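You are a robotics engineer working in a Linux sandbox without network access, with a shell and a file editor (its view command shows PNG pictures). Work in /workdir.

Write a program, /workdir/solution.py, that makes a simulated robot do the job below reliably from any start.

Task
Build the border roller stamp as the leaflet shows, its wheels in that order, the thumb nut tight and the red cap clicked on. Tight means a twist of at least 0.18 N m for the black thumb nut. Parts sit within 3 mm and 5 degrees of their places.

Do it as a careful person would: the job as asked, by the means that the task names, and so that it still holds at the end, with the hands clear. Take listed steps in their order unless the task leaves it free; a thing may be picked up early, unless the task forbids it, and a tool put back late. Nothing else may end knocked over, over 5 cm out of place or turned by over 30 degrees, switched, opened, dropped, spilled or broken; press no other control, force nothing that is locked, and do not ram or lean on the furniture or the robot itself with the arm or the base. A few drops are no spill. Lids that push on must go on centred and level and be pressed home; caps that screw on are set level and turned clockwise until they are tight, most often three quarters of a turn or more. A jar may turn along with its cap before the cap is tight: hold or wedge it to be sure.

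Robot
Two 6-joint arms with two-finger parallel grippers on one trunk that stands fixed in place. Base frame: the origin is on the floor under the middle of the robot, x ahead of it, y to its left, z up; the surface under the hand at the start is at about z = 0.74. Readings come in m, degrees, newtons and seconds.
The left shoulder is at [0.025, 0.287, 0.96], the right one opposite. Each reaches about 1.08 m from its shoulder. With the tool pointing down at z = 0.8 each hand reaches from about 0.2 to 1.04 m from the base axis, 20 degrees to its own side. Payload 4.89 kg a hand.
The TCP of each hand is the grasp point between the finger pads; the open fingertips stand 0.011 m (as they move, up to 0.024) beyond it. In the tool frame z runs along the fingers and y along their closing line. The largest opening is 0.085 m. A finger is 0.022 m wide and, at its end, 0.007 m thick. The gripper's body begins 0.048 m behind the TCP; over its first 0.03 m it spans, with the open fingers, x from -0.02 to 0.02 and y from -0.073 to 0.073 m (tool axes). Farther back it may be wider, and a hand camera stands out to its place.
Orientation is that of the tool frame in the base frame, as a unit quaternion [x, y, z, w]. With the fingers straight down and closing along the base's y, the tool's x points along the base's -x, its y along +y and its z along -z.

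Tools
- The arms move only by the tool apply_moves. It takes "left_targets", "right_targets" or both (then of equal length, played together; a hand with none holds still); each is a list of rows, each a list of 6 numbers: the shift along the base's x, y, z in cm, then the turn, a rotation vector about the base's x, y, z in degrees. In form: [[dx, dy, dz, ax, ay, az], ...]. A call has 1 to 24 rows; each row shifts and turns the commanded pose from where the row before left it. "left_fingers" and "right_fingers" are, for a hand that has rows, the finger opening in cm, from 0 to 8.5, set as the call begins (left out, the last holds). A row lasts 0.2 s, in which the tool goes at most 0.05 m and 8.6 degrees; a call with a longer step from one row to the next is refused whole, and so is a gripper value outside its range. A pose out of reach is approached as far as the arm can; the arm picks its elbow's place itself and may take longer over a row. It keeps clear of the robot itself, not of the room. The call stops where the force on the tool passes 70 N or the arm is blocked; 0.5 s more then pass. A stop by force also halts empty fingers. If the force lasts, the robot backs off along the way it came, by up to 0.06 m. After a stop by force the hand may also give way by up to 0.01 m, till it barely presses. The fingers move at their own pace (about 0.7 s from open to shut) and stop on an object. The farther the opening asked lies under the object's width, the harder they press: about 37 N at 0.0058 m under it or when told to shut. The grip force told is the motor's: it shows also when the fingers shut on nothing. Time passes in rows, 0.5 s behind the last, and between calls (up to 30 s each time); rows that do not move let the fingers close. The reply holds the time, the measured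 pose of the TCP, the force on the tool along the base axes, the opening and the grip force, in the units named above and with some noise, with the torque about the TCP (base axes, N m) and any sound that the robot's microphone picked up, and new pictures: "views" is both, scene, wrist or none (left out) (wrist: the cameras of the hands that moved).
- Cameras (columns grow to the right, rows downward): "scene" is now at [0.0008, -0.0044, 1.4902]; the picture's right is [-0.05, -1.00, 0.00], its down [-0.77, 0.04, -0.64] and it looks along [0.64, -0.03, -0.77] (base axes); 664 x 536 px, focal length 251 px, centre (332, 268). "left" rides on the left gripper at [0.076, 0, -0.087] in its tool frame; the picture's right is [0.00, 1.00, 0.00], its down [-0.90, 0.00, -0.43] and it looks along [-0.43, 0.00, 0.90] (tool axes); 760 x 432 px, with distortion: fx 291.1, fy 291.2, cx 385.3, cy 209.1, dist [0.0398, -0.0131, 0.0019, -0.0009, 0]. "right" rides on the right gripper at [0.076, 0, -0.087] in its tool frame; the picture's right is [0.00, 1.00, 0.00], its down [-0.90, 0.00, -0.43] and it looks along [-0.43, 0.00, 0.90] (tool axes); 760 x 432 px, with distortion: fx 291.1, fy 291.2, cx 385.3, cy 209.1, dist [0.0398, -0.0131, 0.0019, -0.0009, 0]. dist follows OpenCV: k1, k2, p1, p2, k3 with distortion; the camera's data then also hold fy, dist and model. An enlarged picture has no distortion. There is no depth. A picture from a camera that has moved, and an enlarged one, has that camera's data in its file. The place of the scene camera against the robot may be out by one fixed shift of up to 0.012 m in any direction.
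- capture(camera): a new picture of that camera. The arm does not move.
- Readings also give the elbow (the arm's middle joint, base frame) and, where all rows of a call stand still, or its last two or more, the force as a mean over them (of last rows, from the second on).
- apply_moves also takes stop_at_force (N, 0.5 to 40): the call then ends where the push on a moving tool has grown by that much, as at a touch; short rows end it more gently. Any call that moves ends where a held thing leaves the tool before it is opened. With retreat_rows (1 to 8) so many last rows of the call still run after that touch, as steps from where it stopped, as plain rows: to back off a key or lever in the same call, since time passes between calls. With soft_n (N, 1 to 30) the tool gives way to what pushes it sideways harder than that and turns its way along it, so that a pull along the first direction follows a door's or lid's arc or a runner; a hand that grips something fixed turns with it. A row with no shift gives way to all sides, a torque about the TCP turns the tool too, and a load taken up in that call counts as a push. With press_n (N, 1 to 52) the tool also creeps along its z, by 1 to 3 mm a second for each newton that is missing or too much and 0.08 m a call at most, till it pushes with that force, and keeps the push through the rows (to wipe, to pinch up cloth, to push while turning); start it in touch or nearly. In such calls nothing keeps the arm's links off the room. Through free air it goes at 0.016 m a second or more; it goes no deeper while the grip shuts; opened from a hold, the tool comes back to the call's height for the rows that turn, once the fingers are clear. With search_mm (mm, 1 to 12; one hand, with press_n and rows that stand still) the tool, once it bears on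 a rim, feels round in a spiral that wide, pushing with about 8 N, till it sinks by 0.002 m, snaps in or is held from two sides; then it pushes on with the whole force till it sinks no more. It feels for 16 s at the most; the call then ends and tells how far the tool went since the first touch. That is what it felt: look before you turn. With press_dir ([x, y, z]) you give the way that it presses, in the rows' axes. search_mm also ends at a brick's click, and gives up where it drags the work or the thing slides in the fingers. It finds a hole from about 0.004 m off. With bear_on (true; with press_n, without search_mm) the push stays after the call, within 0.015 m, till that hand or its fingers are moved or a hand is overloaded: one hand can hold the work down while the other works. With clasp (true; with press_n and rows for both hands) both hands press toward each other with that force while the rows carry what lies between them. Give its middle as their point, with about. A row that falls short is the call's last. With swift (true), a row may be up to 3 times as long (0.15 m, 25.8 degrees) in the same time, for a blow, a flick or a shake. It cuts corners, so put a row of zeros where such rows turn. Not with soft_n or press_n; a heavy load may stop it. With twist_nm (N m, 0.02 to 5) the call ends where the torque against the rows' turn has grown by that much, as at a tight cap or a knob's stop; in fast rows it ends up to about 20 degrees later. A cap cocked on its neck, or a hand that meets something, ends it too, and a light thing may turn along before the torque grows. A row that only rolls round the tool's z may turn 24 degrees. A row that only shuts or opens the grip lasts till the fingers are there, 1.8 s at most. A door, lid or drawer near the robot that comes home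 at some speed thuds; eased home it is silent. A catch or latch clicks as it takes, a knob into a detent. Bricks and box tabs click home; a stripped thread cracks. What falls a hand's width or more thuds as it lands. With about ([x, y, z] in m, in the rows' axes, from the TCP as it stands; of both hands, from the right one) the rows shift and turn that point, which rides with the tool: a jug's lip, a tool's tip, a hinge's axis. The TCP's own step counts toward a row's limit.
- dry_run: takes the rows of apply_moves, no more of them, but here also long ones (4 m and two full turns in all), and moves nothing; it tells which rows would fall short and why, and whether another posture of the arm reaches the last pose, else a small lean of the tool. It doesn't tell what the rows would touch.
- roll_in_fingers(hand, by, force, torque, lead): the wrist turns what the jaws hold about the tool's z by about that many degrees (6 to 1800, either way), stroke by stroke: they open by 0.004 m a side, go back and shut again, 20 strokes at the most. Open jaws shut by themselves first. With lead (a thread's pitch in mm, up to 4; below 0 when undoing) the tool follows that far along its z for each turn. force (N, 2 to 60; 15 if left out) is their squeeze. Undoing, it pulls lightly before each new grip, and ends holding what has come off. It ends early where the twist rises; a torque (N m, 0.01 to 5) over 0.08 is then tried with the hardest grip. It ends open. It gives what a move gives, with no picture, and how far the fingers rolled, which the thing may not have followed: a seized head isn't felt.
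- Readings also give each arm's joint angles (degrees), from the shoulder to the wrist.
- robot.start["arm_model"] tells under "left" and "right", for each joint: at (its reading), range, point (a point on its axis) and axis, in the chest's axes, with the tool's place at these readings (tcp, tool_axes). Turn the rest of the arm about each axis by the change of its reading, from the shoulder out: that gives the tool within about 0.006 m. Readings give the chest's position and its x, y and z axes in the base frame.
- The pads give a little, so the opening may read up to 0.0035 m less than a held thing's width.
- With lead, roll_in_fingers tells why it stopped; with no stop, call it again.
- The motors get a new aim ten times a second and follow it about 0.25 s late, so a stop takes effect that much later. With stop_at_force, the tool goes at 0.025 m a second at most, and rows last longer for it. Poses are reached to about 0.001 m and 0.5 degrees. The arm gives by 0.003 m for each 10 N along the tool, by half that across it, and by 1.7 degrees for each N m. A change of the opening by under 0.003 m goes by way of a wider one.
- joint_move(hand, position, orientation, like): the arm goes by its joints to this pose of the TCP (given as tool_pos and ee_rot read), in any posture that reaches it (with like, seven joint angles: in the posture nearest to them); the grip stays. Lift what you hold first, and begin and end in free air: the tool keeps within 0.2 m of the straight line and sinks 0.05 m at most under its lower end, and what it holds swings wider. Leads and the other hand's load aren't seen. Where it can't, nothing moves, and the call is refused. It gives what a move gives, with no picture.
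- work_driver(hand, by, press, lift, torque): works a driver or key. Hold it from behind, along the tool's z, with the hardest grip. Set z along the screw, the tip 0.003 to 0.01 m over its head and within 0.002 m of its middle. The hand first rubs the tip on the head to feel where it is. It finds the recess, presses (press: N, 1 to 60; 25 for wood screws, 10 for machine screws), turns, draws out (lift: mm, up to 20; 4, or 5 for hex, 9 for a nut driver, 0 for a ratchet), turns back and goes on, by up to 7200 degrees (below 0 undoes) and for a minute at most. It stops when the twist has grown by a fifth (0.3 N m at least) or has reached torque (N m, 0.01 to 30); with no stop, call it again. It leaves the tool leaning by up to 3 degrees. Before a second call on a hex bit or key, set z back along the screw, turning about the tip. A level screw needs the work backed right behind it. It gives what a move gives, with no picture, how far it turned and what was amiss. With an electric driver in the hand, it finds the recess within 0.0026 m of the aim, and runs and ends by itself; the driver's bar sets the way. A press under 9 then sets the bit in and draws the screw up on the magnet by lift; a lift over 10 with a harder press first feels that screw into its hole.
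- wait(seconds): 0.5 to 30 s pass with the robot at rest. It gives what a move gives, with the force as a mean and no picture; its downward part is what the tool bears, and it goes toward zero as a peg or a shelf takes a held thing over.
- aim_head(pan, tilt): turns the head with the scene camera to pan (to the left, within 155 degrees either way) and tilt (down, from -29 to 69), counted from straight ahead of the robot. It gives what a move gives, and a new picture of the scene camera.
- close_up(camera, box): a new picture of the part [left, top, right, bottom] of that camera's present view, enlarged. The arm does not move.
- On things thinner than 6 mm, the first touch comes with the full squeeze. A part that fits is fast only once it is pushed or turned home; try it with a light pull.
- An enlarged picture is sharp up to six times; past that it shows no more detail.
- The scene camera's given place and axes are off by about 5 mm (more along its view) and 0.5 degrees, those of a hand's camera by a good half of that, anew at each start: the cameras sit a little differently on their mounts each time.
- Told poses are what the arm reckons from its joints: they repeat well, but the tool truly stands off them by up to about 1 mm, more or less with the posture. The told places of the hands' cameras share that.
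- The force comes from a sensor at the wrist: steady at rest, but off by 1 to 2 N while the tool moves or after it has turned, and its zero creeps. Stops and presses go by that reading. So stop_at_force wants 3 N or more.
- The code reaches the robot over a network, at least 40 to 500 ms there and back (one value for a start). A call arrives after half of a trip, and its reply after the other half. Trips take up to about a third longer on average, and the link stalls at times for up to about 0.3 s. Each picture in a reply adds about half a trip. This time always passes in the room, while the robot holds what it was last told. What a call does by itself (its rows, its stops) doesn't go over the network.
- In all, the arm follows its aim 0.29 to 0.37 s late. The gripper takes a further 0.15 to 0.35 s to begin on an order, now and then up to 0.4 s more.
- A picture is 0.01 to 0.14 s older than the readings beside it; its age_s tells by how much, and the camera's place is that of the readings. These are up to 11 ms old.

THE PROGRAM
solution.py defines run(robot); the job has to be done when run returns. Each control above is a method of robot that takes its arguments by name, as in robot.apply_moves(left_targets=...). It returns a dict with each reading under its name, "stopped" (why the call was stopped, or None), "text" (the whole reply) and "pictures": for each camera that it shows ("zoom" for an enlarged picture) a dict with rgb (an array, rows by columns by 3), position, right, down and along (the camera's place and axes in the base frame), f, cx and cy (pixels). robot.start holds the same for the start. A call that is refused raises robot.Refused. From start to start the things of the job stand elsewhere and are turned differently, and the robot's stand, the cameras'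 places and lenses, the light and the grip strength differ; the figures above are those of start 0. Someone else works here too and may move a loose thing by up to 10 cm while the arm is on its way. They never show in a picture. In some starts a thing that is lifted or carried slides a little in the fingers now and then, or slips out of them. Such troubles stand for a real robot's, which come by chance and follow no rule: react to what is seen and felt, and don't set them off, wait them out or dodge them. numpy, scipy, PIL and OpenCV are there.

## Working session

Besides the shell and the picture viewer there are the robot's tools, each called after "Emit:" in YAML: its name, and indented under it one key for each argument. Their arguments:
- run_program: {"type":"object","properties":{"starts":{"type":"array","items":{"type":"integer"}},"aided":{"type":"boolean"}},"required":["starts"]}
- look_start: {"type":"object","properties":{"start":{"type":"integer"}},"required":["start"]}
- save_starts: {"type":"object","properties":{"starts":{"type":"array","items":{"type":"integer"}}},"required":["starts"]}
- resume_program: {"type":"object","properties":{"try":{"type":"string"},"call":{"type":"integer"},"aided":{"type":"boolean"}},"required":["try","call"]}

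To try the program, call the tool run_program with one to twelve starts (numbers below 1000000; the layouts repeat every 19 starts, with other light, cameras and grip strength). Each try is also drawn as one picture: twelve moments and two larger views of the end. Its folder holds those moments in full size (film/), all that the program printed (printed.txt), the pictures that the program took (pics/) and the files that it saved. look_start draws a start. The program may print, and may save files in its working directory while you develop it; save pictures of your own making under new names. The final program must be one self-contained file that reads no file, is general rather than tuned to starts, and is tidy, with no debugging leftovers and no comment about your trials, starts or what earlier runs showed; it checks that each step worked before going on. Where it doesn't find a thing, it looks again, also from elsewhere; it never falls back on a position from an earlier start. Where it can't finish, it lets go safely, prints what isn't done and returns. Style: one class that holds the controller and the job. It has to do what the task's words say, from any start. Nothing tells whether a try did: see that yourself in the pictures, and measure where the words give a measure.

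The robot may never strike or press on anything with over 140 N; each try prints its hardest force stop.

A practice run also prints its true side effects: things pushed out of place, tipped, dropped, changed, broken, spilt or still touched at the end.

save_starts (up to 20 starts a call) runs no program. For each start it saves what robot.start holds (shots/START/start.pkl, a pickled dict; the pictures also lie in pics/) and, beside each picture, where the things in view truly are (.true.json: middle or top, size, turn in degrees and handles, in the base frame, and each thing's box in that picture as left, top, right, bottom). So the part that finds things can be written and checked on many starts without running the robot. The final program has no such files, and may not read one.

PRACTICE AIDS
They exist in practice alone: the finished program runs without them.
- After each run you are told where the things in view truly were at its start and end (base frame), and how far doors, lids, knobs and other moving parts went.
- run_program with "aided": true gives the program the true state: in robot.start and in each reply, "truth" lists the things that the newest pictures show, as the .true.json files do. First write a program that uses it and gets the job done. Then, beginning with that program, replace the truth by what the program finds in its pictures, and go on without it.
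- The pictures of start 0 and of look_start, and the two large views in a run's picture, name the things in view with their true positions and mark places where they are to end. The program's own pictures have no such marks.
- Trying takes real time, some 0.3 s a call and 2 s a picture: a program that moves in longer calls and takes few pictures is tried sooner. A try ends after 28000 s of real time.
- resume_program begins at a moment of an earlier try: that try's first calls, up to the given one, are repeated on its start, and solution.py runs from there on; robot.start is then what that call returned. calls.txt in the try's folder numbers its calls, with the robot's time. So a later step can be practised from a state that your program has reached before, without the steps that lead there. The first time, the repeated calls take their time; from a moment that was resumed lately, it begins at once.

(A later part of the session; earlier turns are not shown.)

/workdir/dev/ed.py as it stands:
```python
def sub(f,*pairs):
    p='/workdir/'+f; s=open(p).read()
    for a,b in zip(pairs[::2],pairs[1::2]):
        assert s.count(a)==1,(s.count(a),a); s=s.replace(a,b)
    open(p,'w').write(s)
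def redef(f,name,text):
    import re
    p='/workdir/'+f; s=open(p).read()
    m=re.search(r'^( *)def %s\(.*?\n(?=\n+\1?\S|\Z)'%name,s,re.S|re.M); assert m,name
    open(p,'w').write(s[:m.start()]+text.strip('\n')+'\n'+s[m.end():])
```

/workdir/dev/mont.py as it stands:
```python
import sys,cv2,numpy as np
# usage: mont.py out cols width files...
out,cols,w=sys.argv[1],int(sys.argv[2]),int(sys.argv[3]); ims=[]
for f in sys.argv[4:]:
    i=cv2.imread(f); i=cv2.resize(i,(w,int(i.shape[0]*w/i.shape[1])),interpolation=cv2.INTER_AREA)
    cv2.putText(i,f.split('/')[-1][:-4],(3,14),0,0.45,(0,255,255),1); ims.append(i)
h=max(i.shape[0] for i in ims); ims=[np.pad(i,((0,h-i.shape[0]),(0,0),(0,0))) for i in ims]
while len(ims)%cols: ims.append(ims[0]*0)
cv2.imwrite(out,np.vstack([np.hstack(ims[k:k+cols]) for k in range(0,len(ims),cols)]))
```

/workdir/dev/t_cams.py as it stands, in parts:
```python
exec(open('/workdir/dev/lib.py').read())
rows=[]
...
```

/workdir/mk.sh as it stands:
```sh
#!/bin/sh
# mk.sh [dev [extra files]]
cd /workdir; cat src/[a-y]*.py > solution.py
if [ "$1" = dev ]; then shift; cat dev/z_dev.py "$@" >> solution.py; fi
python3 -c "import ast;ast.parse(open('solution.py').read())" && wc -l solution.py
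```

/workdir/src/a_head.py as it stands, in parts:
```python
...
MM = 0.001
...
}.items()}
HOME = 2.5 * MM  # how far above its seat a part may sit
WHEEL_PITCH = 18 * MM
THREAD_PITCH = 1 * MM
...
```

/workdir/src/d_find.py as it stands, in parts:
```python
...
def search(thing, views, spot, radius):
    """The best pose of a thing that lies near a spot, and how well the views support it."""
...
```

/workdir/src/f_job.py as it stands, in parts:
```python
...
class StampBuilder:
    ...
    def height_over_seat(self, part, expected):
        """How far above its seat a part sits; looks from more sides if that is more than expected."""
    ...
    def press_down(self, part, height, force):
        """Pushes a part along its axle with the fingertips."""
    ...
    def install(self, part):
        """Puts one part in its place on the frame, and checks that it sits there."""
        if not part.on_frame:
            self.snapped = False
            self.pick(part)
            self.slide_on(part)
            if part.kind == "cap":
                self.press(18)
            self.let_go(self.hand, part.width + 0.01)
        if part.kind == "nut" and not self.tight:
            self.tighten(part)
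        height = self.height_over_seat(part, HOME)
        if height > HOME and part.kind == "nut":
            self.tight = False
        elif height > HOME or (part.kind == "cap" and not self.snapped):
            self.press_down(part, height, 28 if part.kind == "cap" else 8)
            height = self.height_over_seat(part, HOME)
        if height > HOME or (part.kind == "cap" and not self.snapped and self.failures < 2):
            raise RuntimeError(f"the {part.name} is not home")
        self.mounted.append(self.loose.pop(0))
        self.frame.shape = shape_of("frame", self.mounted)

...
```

```bash
cd /workdir && for s in 2035 2058 2088; do echo "== $s"; grep -n -B9 -A9 '!!' runs/024_start$s/dev.txt | grep -v "      [a-z].* at \[.*ERR" | cut -c1-190; done
```

```text
== 2035
110- 443.4 #168     lower short -1.7 [0.1, 0.0, -0.2]
111- 451.0 #173    frame sup 0.69 1 rawtilt 0.10 at [635. 137. 802.] tilt 0.0 yaw 87.3 ERR [0.7 0.5 0.1] tt 0
112- 451.0 #173    height 0.6 [0.85 0.85 0.85 0.55] TRUE -0.0 tilt 0
113- 451.0 #173  install spacer
114- 451.0 #173   pick spacer
115- 451.0 #173     plan left lean,pitch,aside,shy,narrow [30. 30. -7.  1.  0.]
116- 458.5 #176     = at [902. -78. 753.] tilt 0.0 ERR [0.2 0.4 0. ] tt 0 sup 0.91
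117- 458.5 #176     plan left lean,pitch,aside,shy,narrow [30. 30. -7.  1.  0.]
118- 465.1 #178     refresh spacer True 1 sup 0.87 at [902. -77. 753.] tilt 0.0 ERR [0.4 0.7 0. ] tt 0
119: 472.1 #181    !! pick RuntimeError('the fingers missed the spacer') 0.036 0.0 fits [0.8  0.81 0.8  0.82 0.98 0.9  0.87 0.9 ]
120- 472.1 #181  recover spacer
121- 474.4 #182  install spacer
122- 474.4 #182   pick spacer
123- 474.4 #182     plan left lean,pitch,aside,shy,narrow [30. 30. -7.  1.  0.]
124: 487.8 #185    !! locate RuntimeError('the spacer is not where it was seen') 0.036 0.0 fits [0.14 0.14 0.33 0.15 0.19 0.33 0.19]
125- 487.8 #185  recover spacer
126- 487.8 #185   seek spacer
127- 487.8 #185    survey
128- 496.3 #193     scan scene
== 2058
167- 570.1 #251     grip [-0.04 -0.07 37.86] axis [0.19 0.07] sup 0.84/0.87 at [671. -29. 916.] tilt 0.1 ERR [-0.   0.2  1.3] tt 0
168- 570.1 #252     frame sup 0.87 1 rawtilt 0.18 at [676. -21. 802.] tilt 0.0 yaw 58.4 ERR [0.1 0.1 0.1] tt 0
169- 585.9 #259    frame sup 0.85 1 rawtilt 0.22 at [677. -21. 802.] tilt 0.0 yaw 58.4 ERR [0.6 0.1 0.1] tt 0
170- 590.5 #261    frame sup 0.73 1 rawtilt 0.46 at [676. -21. 802.] tilt 0.0 yaw 58.2 ERR [ 0.1 -0.1  0.1] tt 0
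171- 590.5 #261    height 2.7 [0.96 0.91 0.9  0.69] TRUE 0.0 tilt 0
172- 590.5 #261   press_down roller 0.0026773844986346385 8
173- 607.0 #268    frame sup 0.85 1 rawtilt 0.21 at [677. -21. 802.] tilt 0.0 yaw 58.5 ERR [0.6 0.1 0.1] tt 0
174- 611.5 #270    frame sup 0.72 1 rawtilt 0.22 at [677. -22. 802.] tilt 0.0 yaw 58.0 ERR [ 0.6 -0.6  0.1] tt 0
175- 611.5 #270    height 2.6 [0.96 0.9  0.9  0.69] TRUE 0.0 tilt 0
176: 611.5 #270   !! install RuntimeError('the roller is not home') 0.014 0.1 fits [0.61 0.67 0.69 0.58 0.56 0.48 0.5  0.44]
177- 611.5 #270  recover roller
178- 611.5 #270  install roller
179- 616.3 #272    frame sup 0.85 1 rawtilt 0.17 at [677. -21. 802.] tilt 0.0 yaw 58.4 ERR [0.6 0.  0.1] tt 0
180- 620.8 #274    frame sup 0.75 1 rawtilt 0.49 at [676. -21. 802.] tilt 0.0 yaw 58.3 ERR [ 0.2 -0.   0.1] tt 0
181- 620.8 #274    height 2.7 [0.94 0.91 0.91 0.69] TRUE 0.0 tilt 0
182- 620.8 #274   press_down roller 0.002704733669529502 8
183- 638.8 #281    frame sup 0.71 1 rawtilt 0.23 at [677. -22. 802.] tilt 0.0 yaw 57.9 ERR [0.6 0.4 0.1] tt 0
184- 643.4 #283    frame sup 0.64 1 rawtilt 0.28 at [676. -21. 802.] tilt 0.0 yaw 58.6 ERR [-0.1  1.3  0.1] tt 0
185- 643.4 #283    height 2.2 [0.92 0.92 0.92 0.6 ] TRUE 0.0 tilt 0
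--
227- 858.1 #383    height -0.3 [0.83 0.83 0.55 0.5 ] TRUE -0.4 tilt 0
228- 858.1 #383  install red cap
229- 858.1 #383   pick red cap
230- 858.1 #383     plan right lean,pitch,aside,shy,narrow [15. 15. -4.  1.  0.]
231- 863.0 #386     = at [893. -73. 754.] tilt 0.0 ERR [ 0.  -0.8  0.5] tt 0 sup 0.93
232- 863.0 #386     plan right lean,pitch,aside,shy,narrow [15. 15. -4.  1.  0.]
233- 867.6 #388     refresh red cap True 1 sup 0.92 at [893. -72. 754.] tilt 0.0 ERR [-0.4 -0.3  0.5] tt 0
234- 872.3 #390    held right 0.014 36.4 [-4.19  0.   22.69]
235- 872.3 #390   slide_on red cap
236: 872.3 #390    !! plan_fit RuntimeError('the red cap must be gripped anew') 0.014 36.4 fits []
237- 872.3 #390  recover red cap
238- 874.7 #391   set_down
239- 881.5 #394  install red cap
240- 881.5 #394   pick red cap
241- 885.7 #397     = at [850. -71. 754.] tilt 0.0 ERR [-0.1 -0.4  0.5] tt 0 sup 0.96
242- 889.5 #399     refresh red cap True 1 sup 0.95 at [850. -71. 754.] tilt 0.0 ERR [-0.2 -0.1  0.5] tt 0
243- 894.2 #401    held right 0.014 36.7 [-0.16  0.   20.7 ]
244- 894.2 #401   slide_on red cap
245- 894.2 #401     fit lift 0 yaw 180
== 2088
103- 451.3 #153  install spacer
104- 451.3 #153   pick spacer
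105- 451.3 #153     plan right lean,pitch,aside,shy,narrow [46. 45. -0.  0.  0.]
106- 461.0 #157     refresh spacer True 15 sup 0.87 at [ 497. -281.  750.] tilt 40.4 ERR [ 1.2 -1.1  0.1] tt 42
107- 461.0 #157     = at [ 489. -212.  751.] tilt 90.2 ERR [ 0.3  0.6 -0.1] tt 90 sup 0.96
108- 461.0 #157     plan right lean,pitch,aside,shy,narrow [45. 45. -0.  0.  0.]
109- 472.7 #160     refresh spacer True 13 sup 0.90 at [ 490. -212.  751.] tilt 89.8 ERR [ 0.8  0.6 -0. ] tt 90
110- 480.6 #162    held right 0.0216 24.5 [-0.17  0.   21.36]
111- 480.6 #162   slide_on spacer
112: 480.6 #162    !! plan_fit RuntimeError('the spacer must be gripped anew') 0.0216 24.5 fits []
113- 480.6 #162  recover spacer
114- 483.4 #163   set_down
115- 493.5 #166  install spacer
116- 493.5 #166   pick spacer
117- 505.9 #170     = at [ 522. -194.  753.] tilt 0.0 ERR [ 0.6  0.3 -0. ] tt 0 sup 0.93
118- 512.7 #172     refresh spacer True 1 sup 0.92 at [ 521. -194.  753.] tilt 0.0 ERR [ 0.4  0.  -0. ] tt 0
119- 518.4 #174    held right 0.022 25.0 [ 0.2  0.  21.3]
120- 518.4 #174   slide_on spacer
121- 518.4 #174     fit lift 0 yaw 0
```

```bash
cd /workdir && sed -n 128,160p runs/024_start2035/dev.txt | cut -c1-170 | grep -v "wheel at\|roller at\|bridge at\|nut at\|cap at"; python3 - <<'E'
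import glob,re,collections,numpy as np
H=collections.defaultdict(list)
for f in sorted(glob.glob('runs/01[4-7]_*/dev.txt')+glob.glob('runs/024_*/dev.txt')):
    cur=None
    for l in open(f):
        m=re.search(r' install (.*)',l)
        if m and '!!' not in l: cur=m.group(1).split()[-1]
        m=re.search(r' height (\S+) .*TRUE (\S+)',l)
        if m and abs(float(m.group(2)))<1: H[cur].append(round(float(m.group(1)),1))
for k,v in H.items(): v=np.sort(v); print(k,len(v),v[:3],np.median(v),v[-9:])
E
ls runs/024_start2058/*roller* runs/024_start2035/v17*;
```

```text
 496.3 #193     scan scene
 496.3 #193       frame at [635. 137. 802.] tilt 0.0 yaw 87.3 ERR [0.7 0.5 0.1] tt 0
 496.3 #193       spacer at [ 819. -116.  753.] tilt 0.0 ERR [-0.2  1.6  0. ] tt 0
 496.3 #193       spacer at [ 522. -119.  744.] tilt 0.0 ERR [-0.2  1.2  0. ] tt 0
 496.3 #193  install spacer
 496.3 #193   pick spacer
 513.7 #196     = at [ 818. -117.  753.] tilt 0.0 ERR [-0.7  0.6  0. ] tt 0 sup 0.92
 518.2 #198     refresh spacer True 1 sup 0.86 at [ 818. -117.  753.] tilt 0.0 ERR [-0.7  1.2  0. ] tt 0
 523.1 #200    held right 0.0216 29.4 [ 0.04  0.   21.79]
 523.1 #200   slide_on spacer
 523.1 #200     fit lift 0 yaw 0
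 526.5 #202     grip [ 0.03 -0.03 20.99] axis [ 0.18 -0.  ] sup 0.78/0.82 at [632.  87. 878.] tilt 0.2 ERR [-0.7  0.9  0.1] tt 0
 526.5 #203     frame sup 0.75 1 rawtilt 0.17 at [634. 136. 802.] tilt 0.0 yaw 87.3 ERR [-0.1  0.1  0.1] tt 0
 544.2 #210    frame sup 0.77 1 rawtilt 0.07 at [634. 136. 802.] tilt 0.0 yaw 87.1 ERR [-0.  -0.   0.1] tt 0
 544.2 #210    height 0.8 [0.86 0.77 0.73 0.66] TRUE -0.0 tilt 0
 544.2 #210  install purple wheel
 544.2 #210   pick purple wheel
 548.7 #213     = at [716.  58. 754.] tilt 0.0 ERR [-0.   0.4  0. ] tt 0 sup 0.84
 553.4 #215     refresh purple wheel True 1 sup 0.83 at [716.  58. 754.] tilt 0.0 ERR [0.1 0.4 0. ] tt 0
 559.1 #217    held right 0.0499 28.5 [-0.68  0.   18.09]
 559.1 #217   slide_on purple wheel
 559.1 #217     fit lift 0 yaw 180
 569.0 #220     grip [-1.16 -0.03 17.02] axis [ 0.23 -0.  ] sup 0.83/0.85 at [628.  22. 879.] tilt 0.4 ERR [-0.6 -1.   1. ] tt 0
 569.0 #221     frame sup 0.72 1 rawtilt 0.16 at [634. 136. 802.] tilt 0.0 yaw 87.5 ERR [-0.4 -0.1  0.1] tt 0
 572.8 #223       >  stopped in row 17 (right hand): force 
 577.0 #223     lower short 6.0 [0.0, -0.7, 0.1]
 577.0 #224       > SEARCH stopped in row 3 (right hand): it sank and bears again, or is held from two sides 
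wheel 104 [-2.4 -2.  -2. ] 0.15000000000000002 [1.2 1.3 1.3 1.3 1.4 1.6 1.7 1.8 1.8]
spacer 76 [-0.9 -0.3 -0.2] 0.9 [1.7 1.7 1.8 1.8 1.8 2.1 2.2 2.2 2.4]
roller 29 [-0.5 -0.5 -0. ] 1.1 [1.6 1.8 1.8 2.1 2.2 2.5 2.6 2.7 2.7]
bridge 26 [-2.6 -1.5 -1.2] -0.2 [0.4 0.4 0.4 0.5 0.6 0.7 0.7 1.4 1.6]
nut 26 [-1.5 -1.1 -1. ] -0.1 [0.2 0.5 1.  1.1 1.1 1.1 1.3 1.4 1.5]
cap 25 [-2.2 -1.9 -1.9] -0.5 [ 0.  -0.  -0.   0.1  0.2  0.6  0.6  0.7  1.1]
runs/024_start2035/v173_frame.jpg
runs/024_start2035/v173_seat_yellow_wheel.jpg
runs/024_start2035/v176_loc_spacer.jpg
runs/024_start2058/v245_loc_roller.jpg
runs/024_start2058/v251_grip_roller.jpg
runs/024_start2058/v261_seat_roller.jpg
runs/024_start2058/v270_seat_roller.jpg
runs/024_start2058/v274_seat_roller.jpg
runs/024_start2058/v283_seat_roller.jpg
```

```bash
cd /workdir && python3 dev/mont.py pics/m.png 2 760 runs/024_start2058/v261_seat_roller.jpg runs/024_start2058/v259_frame.jpg runs/024_start2035/v176_loc_spacer.jpg runs/024_start2035/v221_frame.jpg; grep -c SEARCH runs/024_start*/dev.txt
```

```text
runs/024_start2022/dev.txt:1
runs/024_start2029/dev.txt:5
runs/024_start2035/dev.txt:7
runs/024_start2036/dev.txt:0
runs/024_start2044/dev.txt:1
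runs/024_start2051/dev.txt:1
runs/024_start2058/dev.txt:1
runs/024_start2065/dev.txt:2
runs/024_start2068/dev.txt:0
runs/024_start2088/dev.txt:3
runs/024_start2092/dev.txt:5
runs/024_start813798/dev.txt:2
```

View /workdir/pics/m.png

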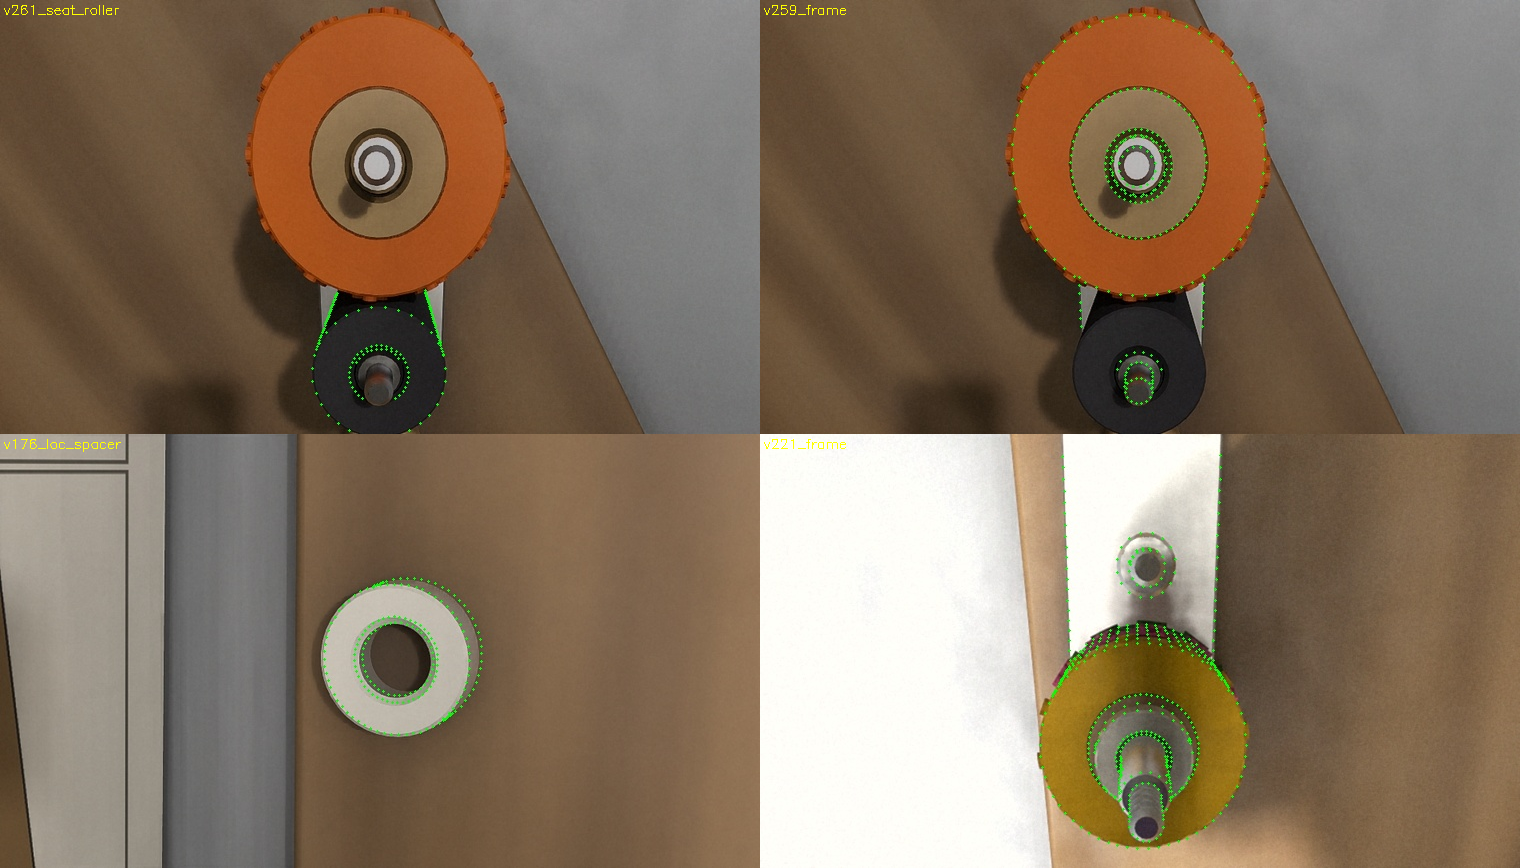

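```bash
cd /workdir && cat > /tmp/e3.py <<'E'
import sys; sys.path.insert(0,'/workdir/dev')
from ed import *
sub('src/a_head.py','''HOME = 2.5 * MM  # how far above its seat a part may sit
''','''HOME, PRESSED_HOME = 2.5 * MM, 4 * MM  # how far above its seat a part may seem, before and after a press
''')
sub('src/f_job.py','''        height = self.height_over_seat(part, HOME)
        if height > HOME and part.kind == "nut":
            self.tight = False
        elif height > HOME or (part.kind == "cap" and not self.snapped):
            self.press_down(part, height, 28 if part.kind == "cap" else 8)
            height = self.height_over_seat(part, HOME)
        if height > HOME or (''','''        height = self.height_over_seat(part, HOME)
        is_home = height < HOME
        if part.kind == "nut":
            self.tight = is_home
        elif not is_home or (part.kind == "cap" and not self.snapped):
            self.press_down(part, height, 28 if part.kind == "cap" else 8)
            is_home = self.height_over_seat(part, PRESSED_HOME) < PRESSED_HOME
        if not is_home or (''')
E
python3 /tmp/e3.py && ./mk.sh; for d in runs/024_start*; do echo "== $d"; grep " turn -" $d/dev.txt | tail -10 | grep -v "turn -320" | sed 's/ *[0-9.]* #[0-9]* *//; s/fy .*\] tcp.* F / F /; s/HF.*//; s/{.twist_nm.: \([0-9.]\{1,5\}\)[0-9]*}/\1/' ; done
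```

```text
1757 solution.py
== runs/024_start2022
turn -72 0.18 rel 247  F [1.6, -2.8, 0.2] T [0.31, 0.26, 0.0] g 25.6 
turn -72 0.18 rel 125  F [0.2, 0.1, 0.7] T [0.0, 0.04, -0.14] g 25.0 
turn -22 {} rel 123  F [1.2, 0.0, 0.4] T [0.03, 0.06, 0.13] g 25.8 
turn -30 0.18 rel 124  F [1.0, 0.7, 0.6] T [-0.08, 0.05, -0.18] g 26.0 
turn -22 {} rel 123  F [0.5, -0.8, 0.2] T [0.14, 0.02, 0.19] g 25.7 
turn -284 {} rel 115  F [0.3, -1.7, 0.2] T [0.15, 0.09, 0.13] g 25.6 
turn -284 {} rel 111  F [0.9, -2.2, 0.9] T [0.26, 0.4, 0.16] g 25.9 
turn -284 {} rel 108  F [0.5, -1.6, 0.2] T [0.22, 0.16, 0.26] g 25.7 
== runs/024_start2029
turn -72 0.18 rel 225  F [-2.2, -0.8, 0.2] T [0.21, -0.2, 0.05] g 38.3 
turn -72 0.18 rel 32  F [0.9, 0.1, 0.1] T [0.02, 0.02, -0.25] g 38.0 
turn -22 {} rel 26  F [-1.8, -1.3, 0.9] T [0.12, 0.06, 0.33] g 37.6 
turn -30 0.18 rel 25  F [-0.6, -0.6, 0.6] T [0.08, -0.06, -0.2] g 38.2 
turn -22 {} rel 21  F [-1.2, -0.9, 0.5] T [0.12, -0.01, 0.16] g 37.9 
== runs/024_start2035
turn -72 0.18 rel 139  F [0.8, 0.4, -0.2] T [-0.05, 0.05, -0.13] g 28.9 
turn -22 {} rel 132  F [-0.5, -0.1, -0.2] T [-0.02, 0.01, 0.16] g 28.6 
turn -30 0.18 rel 132  F [0.3, 0.5, 0.1] T [-0.1, 0.01, -0.18] g 28.9 
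turn -22 {} rel 131  F [-0.1, 1.1, -0.6] T [-0.15, 0.03, 0.23] g 29.4 
turn -284 {} rel 123  F [-0.5, 1.2, -2.5] T [0.02, 0.0, 0.2] g 29.5 
turn -284 {} rel 119  F [-0.9, 1.6, -1.4] T [-0.05, 0.06, 0.24] g 28.7 
turn -284 {} rel 117  F [-1.2, 1.7, -2.1] T [-0.18, -0.19, 0.33] g 28.8 
== runs/024_start2036
== runs/024_start2044
turn -72 0.18 rel 314  F [-0.7, 0.5, -0.7] T [-0.2, -0.11, 0.03] g 31.9 
turn -72 0.18 rel 120  F [1.4, -1.3, -0.8] T [0.09, 0.0, -0.23] g 31.9 
turn -22 {} rel 114  F [-0.4, -0.7, -1.3] T [0.16, -0.05, 0.29] g 30.7 
turn -30 0.18 rel 111  F [0.2, -1.1, -0.4] T [0.13, -0.02, -0.25] g 31.5 
turn -22 {} rel 110  F [-0.4, -0.4, -0.3] T [0.03, -0.07, 0.34] g 31.8 
== runs/024_start2051
turn -72 0.18 rel 161  F [-0.9, 2.0, 1.5] T [-0.27, 0.05, -0.18] g 29.2 
turn -22 {} rel 152  F [0.5, 1.7, 0.8] T [-0.19, -0.01, 0.16] g 30.0 
turn -30 0.18 rel 151  F [0.0, -0.3, 1.1] T [0.05, 0.04, -0.18] g 29.8 
turn -22 {} rel 150  F [-0.2, -0.5, 0.5] T [0.1, -0.02, 0.08] g 29.9 
turn -284 {} rel 144  F [0.2, -1.7, 1.3] T [0.17, -0.05, 0.22] g 29.5 
turn -284 {} rel 143  F [3.6, -1.7, 1.1] T [0.27, -0.06, 0.16] g 29.8 
turn -284 {} rel 141  F [1.5, -0.6, 1.3] T [0.08, 0.06, 0.14] g 29.9 
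== runs/024_start2058
turn -72 0.18 rel 221  F [-3.9, -1.9, 0.7] T [0.24, -0.61, -0.04] g 36.8 
turn -72 0.18 rel 31  F [-0.6, -1.5, 1.8] T [0.12, 0.05, -0.24] g 36.5 
turn -22 {} rel 18  F [-2.6, -0.3, 1.2] T [0.1, -0.17, 0.26] g 37.0 
turn -30 0.18 rel 18  F [1.9, -0.6, 0.6] T [0.0, 0.16, -0.27] g 36.5 
turn -22 {} rel 17  F [-3.6, -1.0, 0.0] T [0.11, -0.21, 0.28] g 36.7 
== runs/024_start2065
turn -72 0.18 rel 235  F [-0.8, 0.4, 0.9] T [-0.08, -0.02, -0.18] g 39.1 
turn -22 {} rel 222  F [2.1, -0.6, -0.3] T [0.02, 0.18, 0.26] g 39.4 
turn -30 0.18 rel 222  F [-0.8, 0.7, -0.3] T [-0.04, -0.02, -0.35] g 39.9 
turn -22 {} rel 221  F [1.4, 0.3, -0.4] T [0.08, 0.33, 0.25] g 39.8 
== runs/024_start2068
== runs/024_start2088
turn -72 0.18 rel 34  F [1.4, -2.7, -0.5] T [0.36, 0.08, 0.05] g 24.4 
turn -72 0.18 rel 199  F [-0.5, 1.7, 0.9] T [-0.02, 0.09, -0.22] g 24.9 
turn -22 {} rel 195  F [1.5, -0.6, -0.6] T [0.09, -0.02, 0.23] g 24.6 
turn -30 0.18 rel 195  F [-0.5, -0.1, 0.3] T [0.06, -0.05, -0.22] g 24.8 
turn -22 {} rel 194  F [1.9, -1.2, -0.2] T [0.18, 0.12, 0.22] g 25.1 
turn -284 {} rel 182  F [1.9, -2.4, -0.8] T [-0.07, -0.04, 0.15] g 24.8 
turn -284 {} rel 179  F [2.0, -3.9, -0.6] T [0.21, 0.04, 0.18] g 24.6 
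turn -284 {} rel 176  F [1.2, -3.7, -0.4] T [0.1, -0.05, 0.25] g 25.2 
== runs/024_start2092
turn -72 0.18 rel 316  F [0.0, 0.1, 0.1] T [0.02, 0.01, -0.24] g 34.3 
turn -22 {} rel 303  F [1.2, 0.5, 0.6] T [-0.02, -0.01, 0.32] g 34.6 
turn -30 0.18 rel 303  F [-0.3, -0.2, -0.1] T [0.06, 0.04, -0.32] g 35.1 
turn -22 {} rel 301  F [2.4, 0.8, 0.8] T [-0.1, 0.05, 0.36] g 34.8 
== runs/024_start813798
turn -72 0.18 rel 176  F [-0.1, -0.1, 0.9] T [0.02, 0.06, -0.2] g 27.7 
turn -22 {} rel 171  F [-0.3, 0.2, -0.2] T [-0.02, 0.06, 0.29] g 27.9 
turn -30 0.18 rel 169  F [-0.3, -0.4, 0.1] T [-0.08, 0.0, -0.21] g 27.9 
turn -22 {} rel 169  F [0.1, 0.5, 0.1] T [-0.08, 0.03, 0.32] g 27.6 
turn -284 {} rel 155  F [-1.4, 2.4, -0.5] T [-0.06, 0.04, 0.21] g 27.4 
turn -284 {} rel 152  F [-0.3, 1.1, -0.8] T [0.04, 0.06, 0.25] g 27.7 
turn -284 {} rel 149  F [-0.9, 3.0, -0.3] T [0.03, 0.0, 0.24] g 27.9 
```

```bash
cd /workdir && awk 'length>110{print FILENAME": "FNR}' solution.py; python3 -m pyflakes solution.py 2>&1 | head; python3 - <<'E'
import ast,re
s=open('solution.py').read(); t=ast.parse(s)
names=[n.name for n in ast.walk(t) if isinstance(n,ast.FunctionDef)]+re.findall(r'^([A-Z_]+)\b',s,re.M)
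print('unused',[n for n in set(names) if len(re.findall(r'\b'+n+r'\b',s))<2])
print([l for l in s.splitlines() if re.search(r'truth|open\(|pickle|start \d|trial|debug',l)])
import random; random.seed()
print([ (lambda k:k-k%19+l)(random.randrange(10000,999000)) for l in (6,8,9,11,15,17,0,1,4,5)])
E
grep -n -A3 '!!' runs/024_start2029/dev.txt runs/024_start813798/dev.txt runs/024_start2092/dev.txt runs/024_start2022/dev.txt | cut -c1-200 | grep -v "recover\|seek"; cd dev; (timeout 280 python3 t_mock.py 209,210,211 &  timeout 280 python3 t_mock.py 212,213,215; wait)
```

```text
python3.13: No module named pyflakes
unused ['__init__']
[]
[532899, 317080, 197438, 938820, 951136, 436181, 987354, 83601, 705360, 533221]
runs/024_start2029/dev.txt:252:1007.6 #364    !! plan_fit RuntimeError('the red cap must be gripped anew') 0.014 37.6 fits []
runs/024_start2029/dev.txt-254-1007.6 #365      >   thud
runs/024_start2029/dev.txt:255:1012.2 #366   !! command RuntimeError('the red cap slipped out of the fingers') 0.014 0.0 fits []
runs/024_start2029/dev.txt-258-1012.2 #366    survey
--
runs/024_start813798/dev.txt:116: 504.9 #173    !! pick RuntimeError('the spacer has moved') 0.0356 0.0 fits [0.49 0.15 0.15 0.19 0.25 0.33 0.17 0.19]
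runs/024_start813798/dev.txt-119- 508.4 #174    survey
--
runs/024_start2092/dev.txt:102: 367.1 #149    !! pick RuntimeError('the yellow wheel has moved') 0.0629 0.1 fits [0.77 0.85 0.85 0.87 0.85 0.87 0.85 0.49]
runs/024_start2092/dev.txt-105- 369.7 #150    survey
--
runs/024_start2022/dev.txt:95: 387.3 #133    !! pick RuntimeError('the yellow wheel has moved') 0.0632 0.0 fits [0.43 0.05 0.05 0.11 0.15 0.15 0.23 0.14]
runs/024_start2022/dev.txt-98- 391.8 #134    survey
--
runs/024_start2022/dev.txt:202: 789.0 #283    !! plan_fit RuntimeError('the nut must be gripped anew') 0.0257 25.4 fits []
runs/024_start2022/dev.txt-204- 791.8 #284   set_down
runs/024_start2022/dev.txt-205- 800.7 #287  install nut
212 52s ok | fra↓0°0, cap↓90°0, cap↓20°4 
209 56s ok | fra↓0°0, cap↓90°13, cap↓20°4, cap↓0°-0 
210 38s ok | fra↓0°-0, cap↓20°4 
213 43s ok | fra↓0°0 
215 44s ok | fra↓0°-0, spa↓0°0 
211 106s ok | fra↓0°-0 
```

```bash
cd /workdir && ./mk.sh && cp solution.py /tmp/sol025.py
```

```text
1757 solution.py
```

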